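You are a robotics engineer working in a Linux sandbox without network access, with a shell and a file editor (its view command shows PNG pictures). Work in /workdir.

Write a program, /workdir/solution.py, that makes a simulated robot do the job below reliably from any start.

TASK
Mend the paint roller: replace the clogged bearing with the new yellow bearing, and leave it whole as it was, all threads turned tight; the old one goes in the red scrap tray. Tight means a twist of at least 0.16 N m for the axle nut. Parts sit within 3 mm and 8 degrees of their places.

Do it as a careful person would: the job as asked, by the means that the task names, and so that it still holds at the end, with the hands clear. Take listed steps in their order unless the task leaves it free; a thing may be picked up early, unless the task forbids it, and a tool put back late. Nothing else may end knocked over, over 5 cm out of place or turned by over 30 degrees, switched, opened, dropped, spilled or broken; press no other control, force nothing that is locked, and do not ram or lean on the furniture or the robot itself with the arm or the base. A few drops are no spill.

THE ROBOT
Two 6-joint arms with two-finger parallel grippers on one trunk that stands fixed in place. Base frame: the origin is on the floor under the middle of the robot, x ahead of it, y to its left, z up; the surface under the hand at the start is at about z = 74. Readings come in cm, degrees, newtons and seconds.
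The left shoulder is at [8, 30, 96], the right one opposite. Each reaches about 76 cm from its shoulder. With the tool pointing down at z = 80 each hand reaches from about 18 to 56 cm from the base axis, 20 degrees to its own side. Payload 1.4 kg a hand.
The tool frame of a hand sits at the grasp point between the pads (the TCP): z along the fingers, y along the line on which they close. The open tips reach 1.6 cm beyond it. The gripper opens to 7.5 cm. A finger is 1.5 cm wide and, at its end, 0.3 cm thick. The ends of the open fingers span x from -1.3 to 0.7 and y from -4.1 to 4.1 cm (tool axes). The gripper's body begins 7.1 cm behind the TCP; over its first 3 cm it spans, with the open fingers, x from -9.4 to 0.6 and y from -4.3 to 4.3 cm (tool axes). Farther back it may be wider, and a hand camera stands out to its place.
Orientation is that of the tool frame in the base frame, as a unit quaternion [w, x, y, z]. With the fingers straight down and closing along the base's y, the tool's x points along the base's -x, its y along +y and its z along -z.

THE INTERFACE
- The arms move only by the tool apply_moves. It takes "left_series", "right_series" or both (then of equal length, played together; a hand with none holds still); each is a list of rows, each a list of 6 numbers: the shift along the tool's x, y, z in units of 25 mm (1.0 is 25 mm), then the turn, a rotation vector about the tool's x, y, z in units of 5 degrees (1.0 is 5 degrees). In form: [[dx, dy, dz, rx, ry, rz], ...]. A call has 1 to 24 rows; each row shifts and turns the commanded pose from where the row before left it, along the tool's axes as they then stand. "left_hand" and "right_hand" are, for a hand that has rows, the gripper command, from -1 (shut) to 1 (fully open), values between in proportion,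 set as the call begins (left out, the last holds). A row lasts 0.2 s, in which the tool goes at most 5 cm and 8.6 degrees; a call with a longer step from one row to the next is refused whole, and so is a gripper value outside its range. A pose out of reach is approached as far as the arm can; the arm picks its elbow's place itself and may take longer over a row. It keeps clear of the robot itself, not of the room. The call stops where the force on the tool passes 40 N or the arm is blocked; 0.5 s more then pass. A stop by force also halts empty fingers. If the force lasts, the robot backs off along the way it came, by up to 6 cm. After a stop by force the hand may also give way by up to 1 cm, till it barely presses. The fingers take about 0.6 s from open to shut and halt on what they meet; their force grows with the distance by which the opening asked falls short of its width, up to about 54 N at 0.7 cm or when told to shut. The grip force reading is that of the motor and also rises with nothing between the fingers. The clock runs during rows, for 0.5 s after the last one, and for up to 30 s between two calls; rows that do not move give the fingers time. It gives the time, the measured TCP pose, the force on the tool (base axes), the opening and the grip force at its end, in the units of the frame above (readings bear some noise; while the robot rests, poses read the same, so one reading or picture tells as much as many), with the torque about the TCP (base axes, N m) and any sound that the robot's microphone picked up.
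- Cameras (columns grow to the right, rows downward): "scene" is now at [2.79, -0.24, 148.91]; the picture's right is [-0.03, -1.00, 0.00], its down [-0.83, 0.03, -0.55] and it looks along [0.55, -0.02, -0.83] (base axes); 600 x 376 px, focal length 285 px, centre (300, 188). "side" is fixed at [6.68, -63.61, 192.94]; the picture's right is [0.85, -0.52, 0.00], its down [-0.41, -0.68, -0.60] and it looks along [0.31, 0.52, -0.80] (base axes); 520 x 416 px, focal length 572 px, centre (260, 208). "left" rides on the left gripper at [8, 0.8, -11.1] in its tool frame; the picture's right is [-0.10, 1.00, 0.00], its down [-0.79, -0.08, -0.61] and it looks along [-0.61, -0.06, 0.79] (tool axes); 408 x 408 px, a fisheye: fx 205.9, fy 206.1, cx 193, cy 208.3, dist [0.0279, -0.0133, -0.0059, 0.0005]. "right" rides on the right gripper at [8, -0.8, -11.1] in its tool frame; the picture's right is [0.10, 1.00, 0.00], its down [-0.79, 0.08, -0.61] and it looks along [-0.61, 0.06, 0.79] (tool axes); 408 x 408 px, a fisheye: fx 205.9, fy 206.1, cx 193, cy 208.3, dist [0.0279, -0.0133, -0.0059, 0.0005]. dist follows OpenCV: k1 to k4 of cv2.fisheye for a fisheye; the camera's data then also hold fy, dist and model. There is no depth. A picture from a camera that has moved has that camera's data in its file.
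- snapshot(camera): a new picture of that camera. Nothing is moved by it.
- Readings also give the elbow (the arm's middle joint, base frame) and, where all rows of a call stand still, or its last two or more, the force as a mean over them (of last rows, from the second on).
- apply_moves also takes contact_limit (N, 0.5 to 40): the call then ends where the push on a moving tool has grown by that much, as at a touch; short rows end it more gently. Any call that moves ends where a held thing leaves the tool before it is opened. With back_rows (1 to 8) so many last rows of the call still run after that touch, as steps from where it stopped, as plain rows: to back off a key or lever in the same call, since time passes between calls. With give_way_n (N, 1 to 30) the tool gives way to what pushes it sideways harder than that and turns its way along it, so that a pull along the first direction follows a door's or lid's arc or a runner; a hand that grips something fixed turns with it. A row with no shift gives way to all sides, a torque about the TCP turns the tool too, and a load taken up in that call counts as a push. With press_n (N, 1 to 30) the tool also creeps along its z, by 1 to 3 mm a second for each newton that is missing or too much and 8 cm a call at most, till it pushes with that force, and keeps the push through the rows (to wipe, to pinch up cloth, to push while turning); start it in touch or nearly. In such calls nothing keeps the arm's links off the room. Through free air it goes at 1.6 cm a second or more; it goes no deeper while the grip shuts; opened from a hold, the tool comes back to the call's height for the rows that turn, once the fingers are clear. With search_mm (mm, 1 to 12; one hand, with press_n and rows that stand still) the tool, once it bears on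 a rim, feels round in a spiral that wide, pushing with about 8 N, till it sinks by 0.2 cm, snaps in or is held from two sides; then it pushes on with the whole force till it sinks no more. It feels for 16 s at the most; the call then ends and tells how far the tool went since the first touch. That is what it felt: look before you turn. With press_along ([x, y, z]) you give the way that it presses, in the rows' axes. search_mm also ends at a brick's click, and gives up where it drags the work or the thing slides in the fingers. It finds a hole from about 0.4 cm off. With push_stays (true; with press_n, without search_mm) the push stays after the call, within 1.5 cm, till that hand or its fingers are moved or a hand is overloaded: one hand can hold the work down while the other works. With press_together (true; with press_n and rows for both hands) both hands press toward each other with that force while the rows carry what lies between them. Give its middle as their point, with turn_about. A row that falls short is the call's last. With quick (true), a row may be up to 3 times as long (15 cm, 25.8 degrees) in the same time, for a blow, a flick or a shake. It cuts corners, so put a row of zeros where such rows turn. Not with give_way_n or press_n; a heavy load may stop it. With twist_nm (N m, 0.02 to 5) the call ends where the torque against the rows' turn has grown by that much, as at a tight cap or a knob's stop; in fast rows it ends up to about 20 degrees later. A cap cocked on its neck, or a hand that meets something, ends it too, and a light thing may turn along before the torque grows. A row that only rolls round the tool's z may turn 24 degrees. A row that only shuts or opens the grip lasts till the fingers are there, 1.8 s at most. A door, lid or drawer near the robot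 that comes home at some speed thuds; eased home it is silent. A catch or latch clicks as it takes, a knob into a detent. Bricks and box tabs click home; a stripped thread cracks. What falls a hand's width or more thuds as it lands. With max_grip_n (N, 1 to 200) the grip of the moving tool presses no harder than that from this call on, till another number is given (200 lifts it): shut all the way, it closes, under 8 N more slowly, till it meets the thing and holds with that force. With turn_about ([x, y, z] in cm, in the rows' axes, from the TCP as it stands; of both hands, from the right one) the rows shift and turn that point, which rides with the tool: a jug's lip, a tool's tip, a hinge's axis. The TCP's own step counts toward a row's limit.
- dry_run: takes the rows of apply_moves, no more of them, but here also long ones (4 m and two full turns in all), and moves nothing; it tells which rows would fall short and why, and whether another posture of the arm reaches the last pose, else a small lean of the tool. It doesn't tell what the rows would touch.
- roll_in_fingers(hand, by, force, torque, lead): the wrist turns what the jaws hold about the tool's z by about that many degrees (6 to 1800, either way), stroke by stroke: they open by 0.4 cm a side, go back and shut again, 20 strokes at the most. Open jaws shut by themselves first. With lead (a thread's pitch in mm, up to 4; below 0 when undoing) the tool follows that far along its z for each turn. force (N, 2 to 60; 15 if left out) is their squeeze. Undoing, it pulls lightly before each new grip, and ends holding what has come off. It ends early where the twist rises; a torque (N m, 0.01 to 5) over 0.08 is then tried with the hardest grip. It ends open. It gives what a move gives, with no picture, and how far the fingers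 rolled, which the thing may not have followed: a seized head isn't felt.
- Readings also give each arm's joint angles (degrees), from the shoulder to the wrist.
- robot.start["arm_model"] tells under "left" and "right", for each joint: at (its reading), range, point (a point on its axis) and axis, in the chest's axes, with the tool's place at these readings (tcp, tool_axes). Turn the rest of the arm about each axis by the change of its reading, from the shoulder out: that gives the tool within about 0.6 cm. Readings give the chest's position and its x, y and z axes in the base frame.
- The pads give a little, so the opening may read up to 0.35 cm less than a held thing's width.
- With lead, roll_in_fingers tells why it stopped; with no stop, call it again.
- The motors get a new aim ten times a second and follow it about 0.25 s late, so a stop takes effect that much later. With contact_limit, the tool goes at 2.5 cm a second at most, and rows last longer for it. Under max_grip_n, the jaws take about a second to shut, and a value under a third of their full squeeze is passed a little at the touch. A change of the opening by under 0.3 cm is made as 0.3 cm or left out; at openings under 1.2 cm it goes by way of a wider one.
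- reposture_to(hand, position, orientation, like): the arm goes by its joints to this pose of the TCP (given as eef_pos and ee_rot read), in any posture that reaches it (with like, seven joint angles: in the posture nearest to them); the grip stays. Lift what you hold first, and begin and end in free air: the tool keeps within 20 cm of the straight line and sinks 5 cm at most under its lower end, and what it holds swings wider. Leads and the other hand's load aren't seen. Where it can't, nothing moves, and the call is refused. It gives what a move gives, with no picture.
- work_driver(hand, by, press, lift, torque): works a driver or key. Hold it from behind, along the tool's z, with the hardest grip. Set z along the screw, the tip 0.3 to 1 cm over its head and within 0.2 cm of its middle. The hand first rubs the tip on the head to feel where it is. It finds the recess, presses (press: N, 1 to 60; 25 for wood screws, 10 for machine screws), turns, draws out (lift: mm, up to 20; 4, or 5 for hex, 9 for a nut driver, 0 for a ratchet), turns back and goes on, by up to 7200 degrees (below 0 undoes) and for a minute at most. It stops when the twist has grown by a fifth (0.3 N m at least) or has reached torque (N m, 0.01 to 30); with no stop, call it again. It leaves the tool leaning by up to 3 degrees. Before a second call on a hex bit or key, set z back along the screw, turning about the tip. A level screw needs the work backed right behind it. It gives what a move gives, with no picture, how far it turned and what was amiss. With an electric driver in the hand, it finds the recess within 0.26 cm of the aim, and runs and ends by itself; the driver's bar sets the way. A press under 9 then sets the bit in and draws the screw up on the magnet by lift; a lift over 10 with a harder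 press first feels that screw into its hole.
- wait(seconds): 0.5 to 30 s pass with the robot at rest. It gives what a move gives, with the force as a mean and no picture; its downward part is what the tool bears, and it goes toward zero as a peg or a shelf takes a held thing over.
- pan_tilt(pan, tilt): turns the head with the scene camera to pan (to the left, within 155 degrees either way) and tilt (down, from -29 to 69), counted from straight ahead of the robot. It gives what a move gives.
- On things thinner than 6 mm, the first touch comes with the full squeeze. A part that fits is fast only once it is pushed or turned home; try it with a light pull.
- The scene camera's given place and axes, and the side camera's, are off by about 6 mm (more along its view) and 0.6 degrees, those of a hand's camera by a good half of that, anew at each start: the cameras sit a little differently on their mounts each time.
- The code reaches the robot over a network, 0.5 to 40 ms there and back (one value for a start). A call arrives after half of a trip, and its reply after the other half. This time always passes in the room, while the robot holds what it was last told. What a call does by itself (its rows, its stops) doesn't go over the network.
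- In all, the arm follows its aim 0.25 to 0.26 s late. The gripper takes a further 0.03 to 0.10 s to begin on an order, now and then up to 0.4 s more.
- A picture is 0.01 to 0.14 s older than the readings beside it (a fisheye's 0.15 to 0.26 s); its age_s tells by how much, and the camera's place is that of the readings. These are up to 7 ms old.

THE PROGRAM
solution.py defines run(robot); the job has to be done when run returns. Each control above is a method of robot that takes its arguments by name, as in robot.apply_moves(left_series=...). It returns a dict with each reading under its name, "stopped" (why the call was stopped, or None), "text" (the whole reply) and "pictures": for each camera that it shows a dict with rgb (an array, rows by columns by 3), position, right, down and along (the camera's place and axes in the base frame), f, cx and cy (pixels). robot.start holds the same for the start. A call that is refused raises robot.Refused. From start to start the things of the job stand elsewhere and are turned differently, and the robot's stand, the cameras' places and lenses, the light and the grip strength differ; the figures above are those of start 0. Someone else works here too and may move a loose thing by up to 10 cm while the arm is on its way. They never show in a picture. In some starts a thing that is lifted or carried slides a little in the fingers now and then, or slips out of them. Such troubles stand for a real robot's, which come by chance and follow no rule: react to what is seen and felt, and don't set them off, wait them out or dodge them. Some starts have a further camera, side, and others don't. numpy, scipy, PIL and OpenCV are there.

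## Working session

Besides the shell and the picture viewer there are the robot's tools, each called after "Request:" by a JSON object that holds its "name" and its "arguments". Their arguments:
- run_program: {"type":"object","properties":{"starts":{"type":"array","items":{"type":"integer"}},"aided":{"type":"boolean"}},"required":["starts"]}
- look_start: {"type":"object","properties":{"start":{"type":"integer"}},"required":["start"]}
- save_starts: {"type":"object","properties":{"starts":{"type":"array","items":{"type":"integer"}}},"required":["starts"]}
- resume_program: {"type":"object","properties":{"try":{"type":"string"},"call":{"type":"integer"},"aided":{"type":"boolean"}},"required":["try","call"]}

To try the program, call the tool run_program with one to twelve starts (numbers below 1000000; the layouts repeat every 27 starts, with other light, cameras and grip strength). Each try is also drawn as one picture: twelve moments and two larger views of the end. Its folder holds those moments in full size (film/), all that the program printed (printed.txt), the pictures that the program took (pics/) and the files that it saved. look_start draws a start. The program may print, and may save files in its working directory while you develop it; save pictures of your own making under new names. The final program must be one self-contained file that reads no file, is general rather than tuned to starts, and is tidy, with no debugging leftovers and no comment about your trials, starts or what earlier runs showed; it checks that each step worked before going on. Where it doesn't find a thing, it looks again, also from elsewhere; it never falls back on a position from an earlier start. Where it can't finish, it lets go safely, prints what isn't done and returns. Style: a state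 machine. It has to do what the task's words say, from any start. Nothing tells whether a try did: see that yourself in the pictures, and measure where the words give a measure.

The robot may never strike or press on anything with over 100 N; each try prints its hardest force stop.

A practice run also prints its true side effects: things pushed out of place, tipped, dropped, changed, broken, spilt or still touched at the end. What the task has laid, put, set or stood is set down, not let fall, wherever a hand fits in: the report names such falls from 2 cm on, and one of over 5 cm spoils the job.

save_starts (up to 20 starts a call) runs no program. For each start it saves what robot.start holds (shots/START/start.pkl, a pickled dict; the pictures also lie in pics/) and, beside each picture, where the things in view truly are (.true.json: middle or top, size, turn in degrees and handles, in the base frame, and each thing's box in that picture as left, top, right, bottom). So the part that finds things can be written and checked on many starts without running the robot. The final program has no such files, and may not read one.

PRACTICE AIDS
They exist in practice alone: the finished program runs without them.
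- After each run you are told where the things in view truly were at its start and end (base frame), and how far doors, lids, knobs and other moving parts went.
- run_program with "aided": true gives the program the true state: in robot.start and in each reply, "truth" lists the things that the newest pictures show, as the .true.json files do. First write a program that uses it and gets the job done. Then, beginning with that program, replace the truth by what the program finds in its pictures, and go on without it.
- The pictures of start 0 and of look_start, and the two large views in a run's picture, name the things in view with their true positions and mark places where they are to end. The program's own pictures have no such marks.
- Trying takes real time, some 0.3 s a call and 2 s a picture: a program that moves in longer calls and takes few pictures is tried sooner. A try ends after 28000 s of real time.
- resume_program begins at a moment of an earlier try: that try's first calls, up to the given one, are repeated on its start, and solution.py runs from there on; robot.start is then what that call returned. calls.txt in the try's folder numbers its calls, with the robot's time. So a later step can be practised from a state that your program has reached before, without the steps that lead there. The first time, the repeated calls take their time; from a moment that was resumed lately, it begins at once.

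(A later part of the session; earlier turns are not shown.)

```bash
cd /workdir; cat src/c_parts.py src/d_arm.py
```

```text
# ---------------------------------------------------------------- the roller's parts

AXLE_TOP, HUB_TOP = 15.25, 4.7
ABOVE_AXLE = AXLE_TOP + 1.5
TRAY, TRAY_HEIGHT, TRAY_FLOOR = (-5.0, 5.0, -5.0, 5.0), 2.2, 0.4
SEARCHED = (-20.0, 26.0, -69.0, 17.0)      # the board and the table round it
PAD = np.array([0.05, 0.0, 1.15])      # where the pads pinch a part, in the tool frame
WOOD = np.array([-0.18, -0.44, 4.85])      # about the board's tints
CORE = np.array([0.0, 0.17, 0.0])      # where the core lies in the sleeve while their walls are pinched together


def soft(x):
    return np.clip(0.5 + x, 0, 1)


def tints(view):
    """Each pixel's greenness, blueness and brightness: logarithms, counted from those of the board's wood."""
    if view.tints is None:
        r, g, b = np.moveaxis(np.log(blur(view.rgb, 0.7) + 10), 2, 0)
        tint = np.stack([g - r, b - (r + g) / 2, (r + g + b) / 3], -1)
        x, y = np.meshgrid(np.arange(-7, 25), np.arange(-44, -5))
        spots = np.c_[x.ravel(), y.ravel(), np.zeros(x.size)]
        wood = view.look_up(tint, view.project(spots[view.sees(spots, [])]))
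        wood = wood[(abs(wood - WOOD) < (0.2, 0.26, 0.9)).all(1)]
        view.tints = tint - (np.median(wood, axis=0) if len(wood) > 20 else WOOD)
    return np.moveaxis(view.tints, 2, 0)


def golden(green, blue, light):
    yellow = soft((0.6 * np.minimum(light, 0) - 0.22 - blue) / 0.25)
    glint = soft((light - 0.35) / 0.2) * soft((0.15 - blue) / 0.1)
    return np.maximum(yellow, glint) * soft((green + 0.25) / 0.15)


def red(green, blue, light):
    return soft((-0.4 - green) / 0.2)


def black(green, blue, light):
    return soft((blue - 0.2) / 0.2) * soft((-0.3 - light) / 0.5)


def cream(green, blue, light):
    return soft((blue - 0.13) / 0.12) * soft((light + 0.35) / 0.4) * soft((0.46 - blue) / 0.14)


def grey(green, blue, light):
    return soft((blue - 0.13) / 0.12) * soft((light + 0.55) / 0.4)


class Part:
    """A stack of cylinders (radius, from, to) about a bore; its pose is that of the middle of its underside.

    seat: its height on the axle; pinch: the pads' height on it; width: the opening that is read on it;
    lean: the hand's lean there; wall: for a tube that is pinched by its wall, how far that is from its middle.
    """

    def __init__(self, name, pieces, bore, colour, seat, pinch, width, lean, wall=0.0):
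        self.name, self.pieces, self.bore, self.colour = name, pieces, bore, colour
        self.seat, self.pinch, self.width, self.lean, self.wall = seat, pinch, width, lean, wall
        self.radius, self.height = max(p[0] for p in pieces), max(p[2] for p in pieces)
        self.opening = width + (1.0 if wall else 2.1)
        self.slack = 0.12 if wall else 0.06            # how closely it has to be aimed
        self.pose = None
        self.flats = None              # where it has eight flats: a heading at which the fingers meet two of them
        self.tried = []                # the headings at which the fingers have gone for it since they last held it

    def solids(self, pose=None):
        return [Cylinder(pose or self.pose, *piece) for piece in self.pieces]

    def grip(self, lean=None):
        """Its pose in the tool frame when it is taken as planned."""
        lean = self.lean if lean is None else lean
        ahead = 0.012 * (lean - self.lean) if self.wall else 0.0       # keeps a slanting finger's middle in the bore
        return Pose((ahead, self.wall, self.pinch) - tool_axes(0, lean) @ PAD, tool_axes(0, lean)).inv

    def edges(self, eye):
        """Its silhouette and the rim of its bore in its own frame: points, tangents and outward directions."""
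        edges = []
        for radius, low, high in self.pieces:
            ring = circle(int(20 + 14 * radius))
            for z, up in ((low, -UP), (high, UP)):
                edges.append(np.hstack([radius * ring + z * UP, np.cross(UP, ring), ring + up]))
            if np.hypot(*eye[:2]) > radius:
                for side in (-1, 1):
                    angle = np.arctan2(eye[1], eye[0]) + side * np.arccos(radius / np.hypot(*eye[:2]))
                    out = np.array([np.cos(angle), np.sin(angle), 0])
                    line = line_points(radius * out + low * UP, radius * out + high * UP, int((high - low) / 0.3) + 1)
                    edges.append(np.hstack([line, np.tile(np.r_[UP, out], (len(line), 1))]))
        edges = np.vstack(edges)
        for solid in self.solids(Pose()):
            edges = edges[~solid.hides(edges[:, :3], eye, 9.0)]
        if not -0.5 < eye[2] < self.height + 0.5:
            ring = circle(int(10 + 14 * self.bore))
            rim = self.bore * ring + (self.height if eye[2] > 0 else 0) * UP
            edges = np.vstack([edges, np.hstack([rim, np.cross(UP, ring), -ring])])
        return edges[:, :3], edges[:, 3:6], edges[:, 6:]

    def fit(self, view, guess, spread, solids, pivot=0.0):
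        """Its pose in a picture, the share of its outline that agrees, and how well its colour does.

        The guess has that spread along its own axes, and about its x and y at the height `pivot`.
        """
        def pose_at(step):
            return guess @ Pose(step[:3] + pivot * UP, turn([step[3], step[4], 0])) @ Pose(-pivot * UP)

        def outline(step):
            pose = pose_at(step)
            points, tangents, outward = self.edges(pose.inv(view.pose.p))
            seen = view.sees(pose(points), solids)
            normals = view.normals(points, tangents, outward, pose.inv @ view.pose)[seen]
            return lambda s: view.project(pose_at(s)(points[seen])) + s[5] * normals, normals

        def fitted(inside):
            return fit_outline(view, outline, np.diag(np.r_[spread, 0.25] ** 2), inside, colours, 7, 3.0,
                               ((3, 1.2), (2, 0.6), (2, 0.4), (2, 0.4)))[::2]

        likeness, colours = self.colour(*tints(view)), blur(view.rgb, 0.6)
        step, agreement = fitted(likeness)
        if agreement < 0.7:
            step, agreement = max((step, agreement), fitted(None), key=lambda fit: fit[1])
        pixels_at, normals = outline(step)
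        colour = view.look_up(likeness, pixels_at(step) - 2.5 * normals).mean() if len(normals) else 0.0
        return pose_at(step), agreement, colour

    def likely_places(self, view, solids):
        """Where a picture shows the part's colour in a patch of its size."""
        likeness, grid = self.colour(*tints(view)), level_grid(SEARCHED, 0.5)
        maps = [level_map(view, likeness, grid + z * UP, solids) for z in np.linspace(0.5, self.height - 1, 4)]
        around = disc(self.radius + 2.5, 0.5) & ~disc(self.radius + 1.0, 0.5)
        level = np.mean(maps, axis=0)
        return peaks(mean_over(level, disc(self.radius, 0.5)) - mean_over(level, around), grid, 4, 0.25)


def disc(radius, spacing):
    return np.linalg.norm(level_grid((-7, 7, -7, 7), spacing), axis=-1) <= radius


def peaks(score, grid, count, least):
    """The places of a map's highest peaks."""
    top = (score >= cv2.dilate(score, np.ones((9, 9), np.uint8))) & (score > least)
    return grid[top][np.argsort(-score[top])[:count]]


def level_map(view, image, grid, solids):
    """An image's values at the points of a grid; zero where they are hidden."""
    seen = view.sees(grid.reshape(-1, 3), solids).reshape(grid.shape[:2])
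    return view.look_up(image, view.project(grid)) * seen


def find_tray(view, solids):
    """The scrap tray's pose in a picture, or None."""
    redness, grid = red(*tints(view)), level_grid(SEARCHED, 0.5, TRAY_HEIGHT / 2)
    score = mean_over(level_map(view, redness, grid, solids), disc(TRAY[1], 0.5))
    for place in peaks(score, grid, 2, 0.5):
        def pose_at(step):
            return upright(*place[:2] + step[:2], 0, step[2])

        def outline(step):
            pose = pose_at(step)
            points, outward = slab_edges(TRAY, (0, TRAY_HEIGHT), 0.5, pose.inv(view.pose.p))
            seen = view.sees(pose(points), solids)
            normals = view.normals(points, np.cross(outward, UP), outward, pose.inv @ view.pose)[seen]
            return lambda s: view.project(pose_at(s)(points[seen])) + (s[3] - 0.7) * normals, normals

        step, _, agreement = fit_outline(view, outline, np.diag([1.0, 1.0, 400.0, 0.25]), redness, blur(view.rgb, 0.6), 7, 3.0)
        if agreement > 0.45:
            return pose_at(step)


def circle(count):
    angles = np.arange(count) * 2 * np.pi / count
    return np.c_[np.cos(angles), np.sin(angles), np.zeros(count)]


def roller_parts():
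    """The sleeve counts as one part with the core inside it: the fingers pinch both their walls."""
    bearing = ((2.3, 0, 0.5), (1.25, 0.5, 1.7))
    return (Part("clogged bearing", bearing, 0.45, grey, 3.0, 1.2, 2.4, -12),
            Part("new bearing", bearing, 0.45, golden, 3.0, 1.2, 2.4, -12),
            Part("sleeve", ((2.8, 0.3, 9.6), (2.5, 0, 9.9)), 1.92, cream, 3.5, 9.55, 1.3, 20, wall=2.1),
            Part("end bearing", ((1.25, 0, 0.6), (2.31, 0.6, 1.1)), 0.44, black, 12.9, 1.07, 4.42, 10),
            Part("nut", ((0.75, 0, 0.5), (1.31, 0.5, 1.5)), 0.4, golden, 14.0, 0.92, 2.55, 10))


def frame_solids(plate):
    """The roller's frame: axle, wire, handle and base plate."""
    along = plate @ Pose(HANDLE_HEIGHT * UP, turn([0, 90, 0]))
    return [Cylinder(plate, 0.38, 0, AXLE_TOP), Cylinder(plate @ Pose((5.5, 0, 0)), 0.6, 0, 9.8), Cylinder(along, 1.8, 7, 20)]


def tray_walls(tray):
    return [Box(tray @ upright(0, 0, 0, heading), (TRAY[1] - 0.3, TRAY[2], 0), (TRAY[1], TRAY[3], TRAY_HEIGHT))
            for heading in (0, 90, 180, 270)]


# ---------------------------------------------------------------- an arm

SHELF = (-7.2, -42.5, 85.0), (16.2, 42.5, 89.5)        # what the arms stand on, in the base frame


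class Trouble(Exception):
    """A step did not work; the state machine decides how to go on."""


class Stopped(Trouble):
    """The robot ended a move early."""


def fewest_steps(J, error, scatter=0.1):
    """The joint steps that best undo an error, given that each joint that moves adds its scatter."""
    best, least = np.zeros(6), np.inf
    for choice in range(1, 64):
        used = (choice >> np.arange(6)) & 1
        A = J * used
        step = np.linalg.solve(A.T @ A + np.eye(6), A.T @ error)
        cost = ((error - A @ step) ** 2).sum() + (A ** 2).sum(0) @ (scatter + 0.2 * abs(step)) ** 2
        if cost < least:
            best, least = step, cost
    return best


class Link:
    """The robot, with its newest readings."""

    def __init__(self, robot):
        self.robot, self.reply = robot, robot.start

    def call(self, name, **arguments):
        try:
            reply = getattr(self.robot, name)(**arguments)
        except self.robot.Refused as refusal:
            raise Trouble(f"{name} was refused: {refusal}")
        if "left_eef_pos" in reply:
            self.reply = reply
        return reply

    def view(self, camera):
        return View(self.call("snapshot", camera=camera)["pictures"][camera])


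class Arm:
    """Moves a hand to true poses in the work frame.

    A Kalman filter, fed by the hand camera's views of the board, learns how the readings differ from the truth.
    Its state: joint offsets, the joints' momentary play, the board's pose, the camera's mount, a momentary shift,
    and the place of the roller's base plate, which can creep on the board.
    """
    OFFSETS, PLAY, BOARD, MOUNT, SHIFT, PLATE = (slice(*s) for s in ((0, 6), (6, 12), (12, 18), (18, 24), (24, 27), (27, 30)))
    SPREAD = np.array([1.0, 1.2, 1.5, 2.5, 3.0, 2.0] + [0.2, 0.12, 0.15, 0.25, 0.25, 0.3]
                      + [0.9, 0.9, 0.5, 0.2, 0.2, 0.7] + [0.04] * 3 + [0.25] * 3 + [0.05] * 3 + [0.03, 0.03, 0.1])
    PASSING = np.r_[6:12, 24:27]
    FRICTION = np.array([0.25, 0.85, 0.7, 0.6, 0.5, 0.5])      # about the degrees by which a joint trails its command
    STIFFNESS = np.array([1.4, 1.4, 1.4, 0.17, 0.17, 0.17])    # about the N m that it exerts for each degree more

    def __init__(self, link, side):
        self.link, self.side = link, side
        self.kinematics = Kinematics(link.robot.start, side)
        self.home = self.command = self.aim = self.read_joints()
        self.sent = self.kinematics.pose(self.command)
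        self.trail = np.array([-self.FRICTION, self.FRICTION])
        self.given_mounts = [self.read_pose().inv @ View(link.robot.start["pictures"][side]).pose]
        self.mount = self.given_mounts[0]
        self.board, self.opening, self.state = Pose(), 7.5, np.zeros(30)
        self.forget()

    # -- readings

    def reading(self, name):
        return self.link.reply[f"{self.side}_{name}"]

    def read_pose(self):
        w, x, y, z = self.reading("ee_rot")
        return Pose(self.reading("eef_pos"), Rotation.from_quat([x, y, z, w]).as_matrix())

    def read_joints(self):
        """The joint angles, sharpened by the tool's place, which is read more finely."""
        q = np.array(self.reading("joint angles"))[REAL_JOINTS]
        pose, points, axes = self.kinematics.chain(q)
        J = np.vstack([np.radians(np.cross(axes, pose.p - points)).T * 8, axes.T])
        error = pose.step_to(self.read_pose()) * [8, 8, 8, 1, 1, 1]
        return q + np.linalg.solve(J.T @ J + np.eye(6), J.T @ error)

    @property
    def width(self):
        return self.reading("width")

    @property
    def shoulder(self):
        return self.board.inv(self.kinematics.points[0])

    def body(self, board):
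        """Solids, in the axes of `board`, round this arm's links and round the shelf that it stands on."""
        tool, joints, _ = self.kinematics.chain(self.read_joints())
        ends = board.inv(np.vstack([joints[0] - 3 * UP, joints[1:4], tool((-3, 0, -12)), tool((-1, 0, 1.6))]))
        solids = [Box(board.inv, *SHELF)]
        for a, b, radius in zip(ends, ends[1:], (5, 4, 4, 5, 7)):
            axes = turn(unit(np.cross(UP, b - a)) * angle_between(UP, b - a))
            solids.append(Cylinder(Pose(a, axes), radius, -2, np.linalg.norm(b - a) + 2))
        return solids

    # -- from readings to the truth and back

    def camera_at(self, q, state):
        flange = self.kinematics.pose(q + state[self.OFFSETS] + state[self.PLAY])
        tool = (self.board.nudged(state[self.BOARD]).inv @ flange).shifted(state[self.SHIFT])
        return tool @ self.mount.nudged(state[self.MOUNT])

    def tool_at(self, q):
        return self.camera_at(q, self.state) @ self.true_mount.inv

    @property
    def true_mount(self):
        return self.mount.nudged(self.state[self.MOUNT])

    @property
    def pose(self):
        return self.tool_at(self.read_joints())

    @property
    def plate(self):
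        x, y, heading = self.state[self.PLATE]
        return upright(x, y, 0, heading)

    def joints_for(self, pose, seed=None):
        """The joint readings at which the tool truly has that pose, and the margin there (negative: out of reach).

        A wrist that would have to bend down a little too far lets the tool lean outward instead.
        """
        error = self.state[self.OFFSETS] + self.state[self.PLAY]
        goal = self.board.nudged(self.state[self.BOARD]) @ pose.shifted(-self.state[self.SHIFT])
        q, reached = self.kinematics.solve(goal, (self.aim if seed is None else seed) + error)
        for _ in range(3):
            excess = q[3] - error[3] + 2.6 - self.kinematics.limits[3, 1]
            if not reached or not 0.1 < excess < 9:
                break
            goal = goal.nudged(np.r_[0, 0, 0, -0.37 * excess * self.kinematics.chain(q)[2][3]])
            q, reached = self.kinematics.solve(goal, q)
        return q - error, self.kinematics.margin(q - error) if reached else -90.0

    # -- looking

    def forget(self):
        self.state[:self.PLATE.start] = 0
        self.covariance, self.seen_from = np.diag(self.SPREAD ** 2), self.command

    def doubt_plate(self):
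        """Lets the next pictures find the base plate anew."""
        self.covariance[self.PLATE, self.PLATE] += np.diag([1.5, 1.5, 5.0]) ** 2

    def calibrate_mount(self):
        mount, share = fit_mount(self.link.view(self.side), self.given_mounts[0], self.width)
        if share > 0.6:
            self.mount = mount
        return share > 0.6

    def take_view(self, solids):
        """Takes a picture, corrects the filter by it, and returns it with the camera's pose in the work frame."""
        self.link.call("wait", seconds=0.5)
        view = self.link.view(self.side)
        self.given_mounts.append(self.read_pose().inv @ view.pose)
        first = self.given_mounts[0]
        given = first.nudged(np.median([first.step_to(m) for m in self.given_mounts[:25]], axis=0))
        q = self.kinematics.solve(view.pose @ given.inv, self.read_joints())[0]
        self.age(q)
        guess, plate = self.camera_at(q, self.state), self.state[self.PLATE]

        def seen(state):
            return np.r_[guess.step_to(self.camera_at(q, state)), state[self.PLATE] - plate]

        H = derivative(lambda d: seen(self.state + d), 30)
        spread = H @ self.covariance @ H.T
        view.free, view.screens = hand_mask(view, self.true_mount, self.width), self.body(self.board)[2:4]
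        step, information, view.agreement = fit_camera(view, guess, plate, spread, solids)
        if view.agreement > 0.5:
            gain = self.covariance @ H.T @ np.linalg.inv(spread)
            after = np.linalg.inv(np.linalg.inv(spread) + information)
            self.covariance = self.covariance - gain @ (spread - after) @ gain.T
            for _ in range(2):
                self.state = self.state + gain @ (step - seen(self.state))
        view.pose = self.camera_at(q, self.state)
        view.tool = view.pose @ self.true_mount.inv
        return view

    def age(self, q):
        """Forgets the play the more, the farther the arm has gone since the last picture."""
        keep, noise = np.ones(30), np.zeros(30)
        keep[self.PASSING] = 0.9 * np.exp(-np.abs(q - self.seen_from).max() / 20)
        noise[self.PLATE] = 1.0
        self.seen_from = q
        self.state = self.state * keep
        self.covariance = self.covariance * np.outer(keep, keep) + np.diag((1 - keep ** 2 + noise ** 2) * self.SPREAD ** 2)

    # -- moving

    def play(self, commands, rest=0, **options):
        """Sends joint-space commands as rows, then `rest` rows that stand still.

        The robot takes rows to 0.1 mm and 0.01 degrees, so they are rounded here, where the rounding can be made up for.
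        """
        commands = list(commands)
        commands += [commands[-1] if commands else self.command] * rest
        commands = self.in_rows(commands)
        for first in range(0, len(commands), 24):
            rows, sent = [], self.sent
            for q in commands[first:first + 24]:
                step = sent.inv @ self.kinematics.pose(q)
                shift, rotation = step.p.round(2), turn_of(step.R).round(2)
                rows.append([*(shift / 2.5).tolist(), *(rotation / 5).tolist()])
                sent = sent @ Pose(shift, turn(rotation))
            reply = self.link.call("apply_moves", **{f"{self.side}_series": rows}, **options)
            self.command, self.sent = q, sent
            if reply["stopped"] or "out of reach" in reply["text"]:
                self.rebase()
            if reply["stopped"]:
                raise Stopped(f"the {self.side} arm was stopped: {reply['stopped']}")

    def rebase(self):
        """After a row has fallen short, the robot's command is not known exactly: makes it the pose that is read."""
        self.command = self.aim = self.read_joints()
        self.sent = self.kinematics.pose(self.command)
        with suppress(Trouble):
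            self.link.call("reposture_to", hand=self.side, position=list(self.reading("eef_pos")),
                           orientation=list(self.reading("ee_rot")), like=list(self.reading("joint angles")))

    def in_rows(self, commands):
        """The commands, with those split that ask more than a row can do."""
        rows, last = [], self.command
        for q in commands:
            step = self.kinematics.pose(last).step_to(self.kinematics.pose(q))
            count = int(max(np.linalg.norm(step[:3]) / 4.8, np.linalg.norm(step[3:]) / 8.45)) + 1
            rows += list(np.linspace(last, q, count + 1)[1:])
            last = q
        return rows

    def trail_range(self, share):
        """That share of the range within which the joints trail their commands."""
        middle, half = self.trail.mean(0), (self.trail[1] - self.trail[0]) / 2
        return middle - share * half, middle + share * half

    def learn_trail(self, last_way):
        """Notes how far the joints that have just gone some way through free air trail their commands.

        More than friction explains means that the robot's command is not the one that is reckoned here.
        """
        aim = self.aim
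        if abs(aim - self.read_joints()).max() > 1.8:
            self.rebase()
            return self.follow([aim])
        moved = np.array([last_way < -1.0, last_way > 1.0])
        self.trail += 0.25 * moved * (self.command - self.read_joints() - self.trail)
        self.trail[1] = np.maximum(self.trail[1], self.trail[0] + 0.5 * self.FRICTION)

    def follow(self, path, rest=1, **options):
        """Goes through joint readings, one a row, leading each joint by most of its friction."""
        lead, commands = self.command - self.aim, []
        for q in path:
            lead = np.clip(lead + 3 * (q - self.aim), *self.trail_range(0.85))
            commands.append(q + lead)
            self.aim = q
        self.play(commands, rest, **options)

    def move(self, *poses, speed=2.0, rest=1, **options):
        """Goes through true poses along straight lines, by `speed` cm a row at the most."""
        here, path = self.tool_at(self.aim), [self.aim]
        for pose in poses:
            way = here.step_to(pose)
            count = int(max(np.linalg.norm(way[:3]) / speed, np.linalg.norm(way[3:]) / min(8.0, 3 * speed))) + 1
            for k in range(1, count + 1):
                q, margin = self.joints_for(here.nudged(way * k / count), path[-1])
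                if margin < 0:
                    raise Trouble(f"a pose is out of the {self.side} arm's reach")
                path.append(q)
            here = pose
        self.follow(path[1:], rest, **options)

    def settle(self, pose, within=0.05, height=0.1, tip=Pose(), tries=12):
        """Brings the tool, or a `tip` that rides on it, to a pose by the readings; returns the error that is left.

        The joints stick and slip, so they are nudged by short pulses from the middle of their friction's range.
        """
        scale = 1 / np.array([within, within, height] + [0.7 + 4 * within] * 3)
        middle, half = self.trail.mean(0), (self.trail[1] - self.trail[0]) / 2
        pose, boost = self.tool_at(self.joints_for(pose @ tip.inv)[0]) @ tip, np.ones(6)
        for _ in range(tries):
            q = self.read_joints()
            here = self.tool_at(q) @ tip
            error = here.step_to(pose) * scale
            if max(np.hypot(*error[:2]), abs(error[2]), np.linalg.norm(error[3:])) < 1:
                break
            step = fewest_steps(derivative(lambda d: here.step_to(self.tool_at(q + d) @ tip) * scale, 6), error)
            far = abs(step) > 0.5
            pulse = np.sign(step) * half * boost + np.where(far, 1.0, 2.3) * step
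            rows = [far * pulse] * (2 * far.any()) + [pulse, far * step]
            self.play([q + middle + row for row in rows])
            stuck = (self.read_joints() - q) * np.sign(step) < 0.3 * abs(step)
            boost = np.where(stuck, np.minimum(boost + 0.25, 2.0), 1.0)
        self.aim = self.read_joints()
        return (self.pose @ tip).step_to(pose)

    def set_opening(self, width, **options):
        self.opening = width
        self.play([], 3, **{f"{self.side}_hand": float(np.clip(width / 3.75 - 1, -1, 1))}, **options)

    def release(self, width):
        """Takes the push off the joints, so that they stay where they are, and opens the fingers."""
        self.aim = self.read_joints()
        self.play([self.aim + self.trail.mean(0)], 1)
        self.set_opening(width)
```

```bash
cd /workdir; cat src/e_hand.py
```

```text
# ---------------------------------------------------------------- a hand at the bench

SOFT_GRIP, LIGHT_GRIP, HARD_GRIP = 10, 20, 50
WRIST = (-4.4, 0.0, -16.6)         # where the wrist's axes meet, in the tool frame


def hand_balls(width):
    """Centres in the tool frame, and radii, of balls that cover the gripper, the wrist and the camera."""
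    balls = []
    for z in np.arange(1.4, -6.3, -0.95):
        back, thick = min(0.0, 1.03 * z - 1.4), 0.3 * (2.2 - z)
        for x in np.linspace(0.7 - thick / 2, back + thick / 2, int(2 + (0.7 - back) / (thick + 0.5))):
            balls += [(x, side * (width + thick) / 2, z, thick / 2 + 0.15) for side in (-1, 1)]
    balls += [(x, y, -8.6, 1.7) for x in np.linspace(-8, -0.9, 4) for y in np.linspace(-3, 3, 5)]
    balls += [(-4.4, 0, z, 3.6) for z in (-12, -15, -18, -21, -24)]
    balls += [(x, 0, -13.2, 1.5) for x in (1, 3, 5)] + [(8.4, 0, -12.2, 3.0)]
    balls = np.array(balls)
    return balls[:, :3], balls[:, 3]


class Bench:
    """What stands where; `stack` lists the parts on the axle from below."""

    def __init__(self):
        self.parts = self.clogged, self.new, self.sleeve, self.end_bearing, self.nut = roller_parts()
        self.stack = [self.clogged, self.sleeve, self.end_bearing, self.nut]
        self.mended = [self.new, self.sleeve, self.end_bearing, self.nut]
        for part in self.stack:
            part.pose = upright(0, 0, part.seat)
        self.end_bearing.flats = 22.5
        self.tray, self.in_tray = None, False


class Hand(Arm):
    """An arm that knows the bench: it keeps clear of things, and takes and sets down parts."""
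    ROW_WEIGHTS = np.array([1.0, 1.0, 0.7, 0.45, 0.4, 0.4])     # bounds on the tool's way, in cm for a joint's degree

    def __init__(self, link, side, bench):
        super().__init__(link, side)
        self.bench, self.held, self.grip = bench, None, None
        self.calibrated, self.resting = False, None

    def solids(self, *but):
        """What stands on the bench, the axle first, and the arm's own foot."""
        solids = frame_solids(self.plate) + self.body(self.board)[:2]
        for part in self.bench.parts:
            if part.pose and part not in but:
                solids += part.solids()
        if self.bench.tray and self.bench.tray not in but:
            solids += tray_walls(self.bench.tray)
        return solids

    def floor(self, points, margin=0.0):
        """The height of the table, the board, the tray or the base plate under points, or within a margin of them."""
        levels = [(PLATE, self.plate, PLATE_TOP), (TRAY, self.bench.tray, TRAY_FLOOR), (BOARD, Pose(), 0.0)]
        levels = [(inset(bounds, pose.inv(points)) > -margin, z) for bounds, pose, z in levels if pose]
        return np.select(*zip(*levels), TABLE_TOP)

    # -- planning

    def distance(self, points):
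        """The level distance from the shoulder to points."""
        return np.linalg.norm((points - self.shoulder)[..., :2], axis=-1)

    def from_axle(self, pose):
        return np.linalg.norm((pose.p - self.plate.p)[:2])

    def outward(self, point):
        """The heading from the shoulder to a point."""
        x, y, _ = point - self.shoulder
        return np.degrees(np.arctan2(y, x))

    def reach(self, pose):
        """As joints_for, whatever the arm's posture is now."""
        outward = self.outward(pose.p)
        swing, roll = wrapped(outward - self.outward(self.tool_at(self.home).p)), wrapped(heading_of(pose) - outward)
        first, last = np.sign(self.kinematics.axes[[0, 5], 2])
        return self.joints_for(pose, np.array([self.home[0] + first * swing, 35, 80, 45, 90, last * roll]))

    def wrist_motor(self, pose):
        """The centres of two balls round the motor that stands out from the wrist, however the hand is rolled."""
        across = np.cross(UP, pose(WRIST) - self.shoulder)
        return pose(WRIST) + np.outer((4, 8), unit(np.cross(pose.R[:, 2], across)))

    def clearance(self, poses, width, solids, load=None):
        """The least room that the hand, and the part in it, have at each of the poses."""
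        centres, radii = hand_balls(width)
        if load is not None:
            disc = np.vstack([circle(14) * (load.radius - 0.5), circle(6) * (load.radius - 0.5) / 2, np.zeros(3)])
            rims = np.vstack([disc + z * UP for z in np.linspace(0.5, load.height - 0.5, int(load.height) + 1)])
            centres, radii = np.vstack([centres, self.grip(rims)]), np.r_[radii, np.full(len(rims), 0.6)]
        points, radii = np.vstack([np.vstack([pose(centres), self.wrist_motor(pose)]) for pose in poses]), np.r_[radii, 4, 4]
        behind = BOARD[1] - points[:, 0]           # other things stand behind the board
        limits = [behind, 4 * (points[:, 2] - self.floor(points, 0.5))]
        room = np.min([solid.distance(points) for solid in solids] + limits, axis=0)
        return (room.reshape(len(poses), -1) - radii).min(1)

    def best_lean(self, part, leans):
        """The first lean, of those given, with which the hand gets well at a part, and its score."""
        scores = [min(self.plan_grasp(part, lean)[1], 0.85) for lean in leans]
        return leans[np.argmax(scores)], max(scores)

    def span(self, grip):
        """How far from its shoulder the hand gets well at a part on the board with that grip."""
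        near, far, way = 30.0, 64.0, unit(-self.shoulder[:2])
        while far - near > 0.5:
            middle = (near + far) / 2
            place = np.r_[self.shoulder[:2] + middle * way, 2.5]
            fine = any(self.reach(upright(*place, self.outward(place) + roll) @ grip.inv)[1] > 8 for roll in (0, 105, -105))
            near, far = (middle, far) if fine else (near, middle)
        return near

    def best_heading(self, place, grip, rise, width, solids, flats=None, tried=()):
        """The heading at which a part with that grip is best reached at a place and above it, and a score (usable from 0).

        Headings that meet the part's flats come first, and those that have been tried come last.
        """
        best, outward = (None, -9.0), self.outward(place)
        options = [(roll, 1.0 if flats is None else 0.1) for roll in range(-110, 111, 10)]
        if flats is not None:
            options += [(roll, 1.0) for roll in np.arange((flats - outward) % 45 - 135, 111, 45) if roll > -111]
        for roll, weight in options:
            tool = upright(*place, outward + roll) @ grip.inv
            margin = self.reach(tool.shifted(rise * UP))[1]
            if margin > 2:
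                margin = min(margin, self.reach(tool)[1])
                room = self.clearance([tool.shifted(z * UP) for z in np.linspace(0, rise + 5, 7)], width, solids).min()
                score = min((margin - 2) / 13, (room - 0.5) / 2, 1.0) * (1 - abs(roll) / 1000)
                if score > 0:
                    score *= weight * 0.5 ** sum(abs(wrapped(outward + roll - heading)) < 25 for heading in tried)
                if score > best[1]:
                    best = (outward + roll, score)
        return best

    def raised(self, pose, z):
        """The joint readings for a pose raised to a height, drawn in or out and leant as far as the reach asks, or None."""
        heading = turn([0, 0, self.outward(pose.p)])
        for k in (*range(12), -2, -4, -6):
            q, margin = self.reach(pose.nudged(np.r_[heading @ (-k, 0, z - pose.p[2]), heading @ (0, -2 * k, 0)]))
            if margin > 2:
                return q

    def ways_to(self, goal, end):
        """Ways to a pose as lists of joint readings: ever higher ones, then such as pass nearer to the shoulder."""
        here = self.tool_at(self.aim)
        for inward in (0, 9):
            up, down = [self.aim], [end]
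            for z in range(0, 37, 3):
                up += [self.raised(here, z)] if z > here.p[2] + 0.5 else []
                down += [self.raised(goal, z)] if z > goal.p[2] + 0.5 else []
                if up[-1] is None or down[-1] is None:
                    break
                halfway = self.tool_at((up[-1] + down[-1]) / 2)
                halfway = halfway.shifted(turn([0, 0, self.outward(halfway.p)]) @ (-inward, 0, 0))
                between = [self.raised(halfway, halfway.p[2])] if inward else []
                if all(q is not None for q in between):
                    yield up + between + down[::-1]

    def travel(self, goal):
        """Goes to a pose through free air, as low as is safe."""
        end, margin = self.reach(goal)
        if margin < 0:
            raise Trouble(f"a pose is out of the {self.side} arm's reach")
        solids, best, way = self.solids(self.held), -0.8, None
        for corners in self.ways_to(goal, end):
            path = corners[:1]
            for q in corners[1:]:
                path += list(np.linspace(path[-1], q, int(abs(q - path[-1]) @ self.ROW_WEIGHTS / 3) + 2)[1:])
            fine = np.vstack([np.linspace(a, b, 2, endpoint=False) for a, b in zip(path, path[1:])] + [end])
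            room = self.clearance([self.tool_at(q) for q in fine], self.width, solids, self.held)
            gone = np.r_[0, np.cumsum(abs(np.diff(fine, axis=0)) @ self.ROW_WEIGHTS)]
            needed = np.minimum(np.minimum(room[0] + gone / 12, room[-1] + (gone[-1] - gone) / 12) - 0.25, 2.0)
            spare = np.maximum(room - needed, np.minimum(0.6 * (room - 1.4), -0.1)).min()
            if spare > best + 0.1:
                best, way = spare, path
            if best > 0:
                break
        if way is None:
            raise Trouble(f"the {self.side} hand finds no free way")
        self.follow(way[1:])
        self.learn_trail(way[-1] - way[max(-3, -len(way))])

    def stand_by(self):
        """Lifts the hand from where it starts, and swings it out to its own side."""
        if self.resting is not None:
            return self.park()
        self.move(self.pose.shifted([-2, 0, 9]))
        way = self.kinematics.points[0, 1] * self.kinematics.axes[0, 2]
        out = np.sign(self.kinematics.points[0, 1]) * self.outward(self.pose.p)
        self.resting = self.aim + np.eye(6)[0] * np.sign(way) * max(35 - out, 0)
        self.follow(np.linspace(self.aim, self.resting, 9)[1:])

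    def park(self):
        if abs(self.aim - self.resting).max() > 1:
            self.travel(self.tool_at(self.resting))

    def overlook(self, point, roll=0.0, lean=15.0):
        """Takes a picture from above a point, or from as near to that as the arm gets."""
        outward = turn([0, 0, self.outward(point)])
        beyond = max(self.distance(point) - 38, 0)
        place = np.r_[point[:2], AXLE_TOP + 6] - outward @ (beyond + 2, 0, 0)
        self.travel(Pose(place, outward @ turn([0, -lean, 0]) @ tool_axes(roll)))
        return self.look()

    def calibrate(self, point):
        """Learns from views of the board how the hand and its camera truly lie."""
        for _ in range(3):
            self.forget()
            self.set_opening(7.5)
            views = [self.overlook(point)]
            if self.calibrate_mount():
                self.forget()
                views += [self.overlook(point, roll) for roll in (0, 50, -50, 0)]
                self.calibrated = min(view.agreement for view in views[-2:]) > 0.55
                if self.calibrated:
                    return
            point = point - 6 * unit(point - (9, -26, 0))
        raise Trouble(f"the {self.side} hand's camera does not make out the board")

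    # -- seeing parts

    def look(self):
        if self.held:
            self.held.pose = self.pose @ self.grip
        return self.take_view(self.solids())

    def measure(self, part, view, spread=0.3):
        """Finds a standing part near where it was, or near the axle if it is on it; returns the agreement, or 0."""
        guess = part.pose
        if part in self.bench.stack:
            guess, spread = upright(*self.plate.p[:2], guess.p[2]), 0.13
        pose, agreement, colour = part.fit(view, guess, (spread, spread, 0.04, 0.3, 0.3), self.solids(part))
        found = agreement > 0.45 and colour > 0.35
        part.pose = upright(*pose.p[:2], guess.p[2]) if found else guess
        return agreement * found

    def spot(self, part, view):
        """Looks for a lost part all over a picture; returns the best pose, if there is one."""
        solids, best, found = self.solids(part), 0.6, None
        for place in part.likely_places(view, solids):
            guess = upright(*place[:2], self.floor(place))
            pose, agreement, colour = part.fit(view, guess, (0.5, 0.5, 0.04, 0.3, 0.3), solids)
            if min(agreement, colour) > best:
                best, found = min(agreement, colour), upright(*pose.p[:2], guess.p[2])
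        return found

    def held_pose(self):
        """Looks where the held part is, and how it lies in the fingers, in which it may have slid."""
        view, part = self.look(), self.held
        if not self.grips(part):
            raise Trouble(f"the {part.name} has slipped out of the fingers")
        guess, solids, sway = view.tool @ self.grip, self.solids(part), 1.0 if part.wall else 0.3
        pose, agreement, colour = part.fit(view, guess, (0.1, 0.04, 0.05, sway, 0.7), solids, part.pinch)
        if agreement < 0.65 or np.linalg.norm(pose.p - guess.p) > 0.15:
            slid = part.fit(view, guess, (0.3, 0.05, 0.3, 2 * sway, 4.0), solids, part.pinch)
            if slid[1] > agreement + 0.12:
                pose, agreement, colour = slid
        if agreement > 0.45 and colour > 0.35:
            self.grip = view.tool.inv @ pose
        part.pose, part.tried = view.tool @ self.grip, []
        return part.pose

    # -- taking and setting down

    def rise_for(self, part):
        """How far the hand has to rise from its grasp till the fingertips are above the part, and above the axle."""
        top = AXLE_TOP - part.pose.p[2] if part in self.bench.stack else part.height
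        return max(top, part.height) - part.pinch + 2.0

    def plan_axle(self, part, grip, **wishes):
        """As best_heading, for the way between a part's seat and above the axle."""
        beside = self.solids(part, *self.bench.stack)[1:]
        place = np.r_[self.plate.p[:2], part.seat]
        return self.best_heading(place, grip, ABOVE_AXLE - part.seat, part.opening, beside, **wishes)

    def plan_grasp(self, part, lean=None):
        """On the axle, fingers that miss a part's flats would twist it, and wedge it in the core."""
        if part in self.bench.stack:
            return self.plan_axle(part, part.grip(lean), flats=part.flats, tried=part.tried)
        rise, solids = self.rise_for(part), self.solids(part)
        return self.best_heading(part.pose.p, part.grip(lean), rise, part.opening, solids, tried=part.tried)

    def plan_release(self, part, place, grip):
        return self.best_heading(place, grip, 2.5, part.opening, self.solids(part))

    def hover_over(self, part, lean=None):
        """Brings the open fingers above a part, wherever it has got to; returns the heading."""
        for _ in range(5):
            heading, score = self.plan_grasp(part, lean)
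            if score < 0:
                raise Trouble(f"the {self.side} hand cannot get at the {part.name}")
            expected = part.pose.p
            self.set_opening(part.opening)
            self.travel(upright(*expected + self.rise_for(part) * UP, heading) @ part.grip(lean).inv)
            if not self.measure(part, self.look()) and part not in self.bench.stack:
                break
            if np.linalg.norm(part.pose.p - expected) < 1.0:
                part.tried.append(heading)
                return heading
        raise Trouble(f"the {part.name} is not where it was")

    def approach(self, part, lean=None, higher=0.0):
        """Brings the open fingers round a part; tells whether they got down that far."""
        def grasp(above=0.0):
            return upright(*part.pose.p + (higher + above) * UP, heading) @ part.grip(lean).inv

        heading, ready = self.hover_over(part, lean), 1.6 if part.wall else 0.7
        self.move(grasp(self.rise_for(part)), speed=0.4, rest=0)
        self.move(grasp(ready), speed=0.8)
        if not self.measure(part, self.look(), 0.15) and part not in self.bench.stack:
            raise Trouble(f"the {part.name} is not between the fingers")
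        if part.wall:
            self.settle(grasp(ready), 0.08, 0.3)
        self.move(grasp(0.1), speed=0.2)
        return self.settle(grasp(), 0.12, 0.08, tries=8)[2] > (-0.22 if part.wall else -0.3)

    def grips(self, part):
        return self.opening == 0 and abs(self.width - part.width) < 0.4

    def shut(self, force):
        """Shuts the fingers; a part that shifts between them may stop that early."""
        with suppress(Stopped):
            self.set_opening(0, max_grip_n=force)
        self.play([], 1, **{f"{self.side}_hand": -1.0})

    def hold(self, part):
        """Notes how a standing part lies in the fingers that have shut on it."""
        view, sway = self.look(), 2.0 if part.wall else 0.3
        part.pose = upright(*part.pose.p, heading_of(view.tool))
        pose, agreement, _ = part.fit(view, part.pose, (0.13, 0.13, 0.04, sway, sway), self.solids(part), part.height / 2)
        self.held, self.grip = part, view.tool.inv @ (pose if agreement > 0.45 else part.pose)

    def take(self, part, lean=None, higher=0.0):
        """Grasps a part; where the fingers meet something wider or narrower, they try higher or lower."""
        for _ in range(4):
            if self.approach(part, lean, higher):
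                self.shut(LIGHT_GRIP)
                if not self.grips(part):
                    higher += 0.2 * np.sign(self.width - part.width)
                else:
                    self.hold(part)
                    ahead, _, above = (self.grip.inv @ part.grip(lean))((0, 0, part.pinch)) - (part.pinch + higher) * UP
                    if abs(ahead) < 0.5 and -0.4 < above < (0.22 if part.wall else 0.4):
                        return
            self.let_go(part, part.pose)
        raise Trouble(f"the fingers get no good hold of the {part.name}")

    def carry(self, pose, speed=0.6):
        self.move(pose @ self.grip.inv, speed=speed)

    def align(self, pose, within=0.06, looks=4):
        """Brings the held part to a pose by sight."""
        for _ in range(looks):
            self.settle(pose, 0.8 * within, 0.1 + within / 2, self.grip, 6 if self.held.wall else 12)
            error = self.held_pose().step_to(pose)
            if np.hypot(*error[:2]) < within and abs(error[2]) < 0.15 + within and np.hypot(*error[3:5]) < 1.0 + 4 * within:
                break

    def tap(self, pose, depth):
        """Lowers the held part from just above a pose to below it; returns the height that it gets to.

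        Only the shoulder moves, so that the other joints keep the aim by their friction.
        """
        q = self.joints_for(pose @ self.grip.inv)[0]
        down = np.eye(6)[1] / (pose.p[2] - (self.tool_at(q + np.eye(6)[1]) @ self.grip).p[2])
        above = self.tool_at(q - 0.3 * down) @ self.grip
        self.carry(above.shifted(0.1 * UP), 0.3)
        self.align(above, self.held.slack, 3)
        q = self.read_joints()
        way = (self.pose @ self.grip).p[2] - pose.p[2] + depth
        self.follow([q + d * down for d in np.linspace(0, way, 7)[1:]])
        felt = (self.pose @ self.grip).p[2]
        return max(felt, self.held_pose().p[2])

    def press(self, pose):
        """Presses the held part straight down toward a pose, harder and harder, and eases off again."""
        def height():
            return (self.pose @ self.grip).p[2] - pose.p[2]

        def straight():
            return self.joints_for(pose.shifted(height() * UP) @ self.grip.inv)[0]

        self.shut(HARD_GRIP)
        correction = np.zeros(6)
        for force in range(7, 35, 3):
            q = straight()
            lever = np.degrees(derivative(lambda d: self.tool_at(q + d)(PAD)[2], 6)) / 100
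            self.play(np.linspace(self.command, q + self.trail.mean(0) + correction - force * lever / self.STIFFNESS, 4)[1:], 1)
            correction += 0.5 * (straight() - self.read_joints())
            if height() < -0.25:
                break
        self.aim = straight()
        self.play(np.linspace(self.command, self.aim + self.trail.mean(0), 6)[1:], 1)

    def let_go(self, part, place):
        """Opens where the part stands, and rises clear of it."""
        tool = self.pose
        part.pose, self.held = upright(*place.p), None
        if part.flats is not None:
            part.flats = heading_of(tool)
        self.release(max(part.opening, self.width + 1.0))
        self.move(tool.shifted(self.rise_for(part) * UP), speed=0.8)

    def pick_up(self, part, lean=None):
        self.take(part, lean)
        self.carry(upright(*part.pose.p + 2.5 * UP, heading_of(self.pose)))
        self.held_pose()

    def bring_over(self, place):
        """Carries the held part to just above a place; returns its pose on that place."""
        heading, score = self.plan_release(self.held, place, self.grip)
        if score < 0:
            raise Trouble(f"the {self.side} hand cannot set the {self.held.name} down there")
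        self.travel(upright(*place + 2.5 * UP, heading) @ self.grip.inv)
        return upright(*place, heading)

    def set_down(self, place, within=0.4):
        """Stands the held part on a place."""
        part, goal = self.held, self.bring_over(place)
        self.held_pose()
        self.carry(goal.shifted(0.7 * UP))
        self.settle(goal.shifted(0.6 * UP), within, 0.3, self.grip)
        self.carry(goal.shifted(-0.25 * UP), 0.25)
        self.let_go(part, upright(*self.held_pose().p[:2], place[2]))
        if not self.measure(part, self.look()):
            raise Trouble(f"the {part.name} does not stand where it was set down")

    def lower_and_open(self):
        """The last resort: lowers a held part where it is, till it touches something, and lets go."""
        if self.held:
            pose = self.pose @ self.grip
            with suppress(Stopped):
                self.move(self.pose.shifted((self.floor(pose.p) - pose.p[2]) * UP), speed=0.4, contact_limit=6)
            self.let_go(self.held, self.pose @ self.grip)
```

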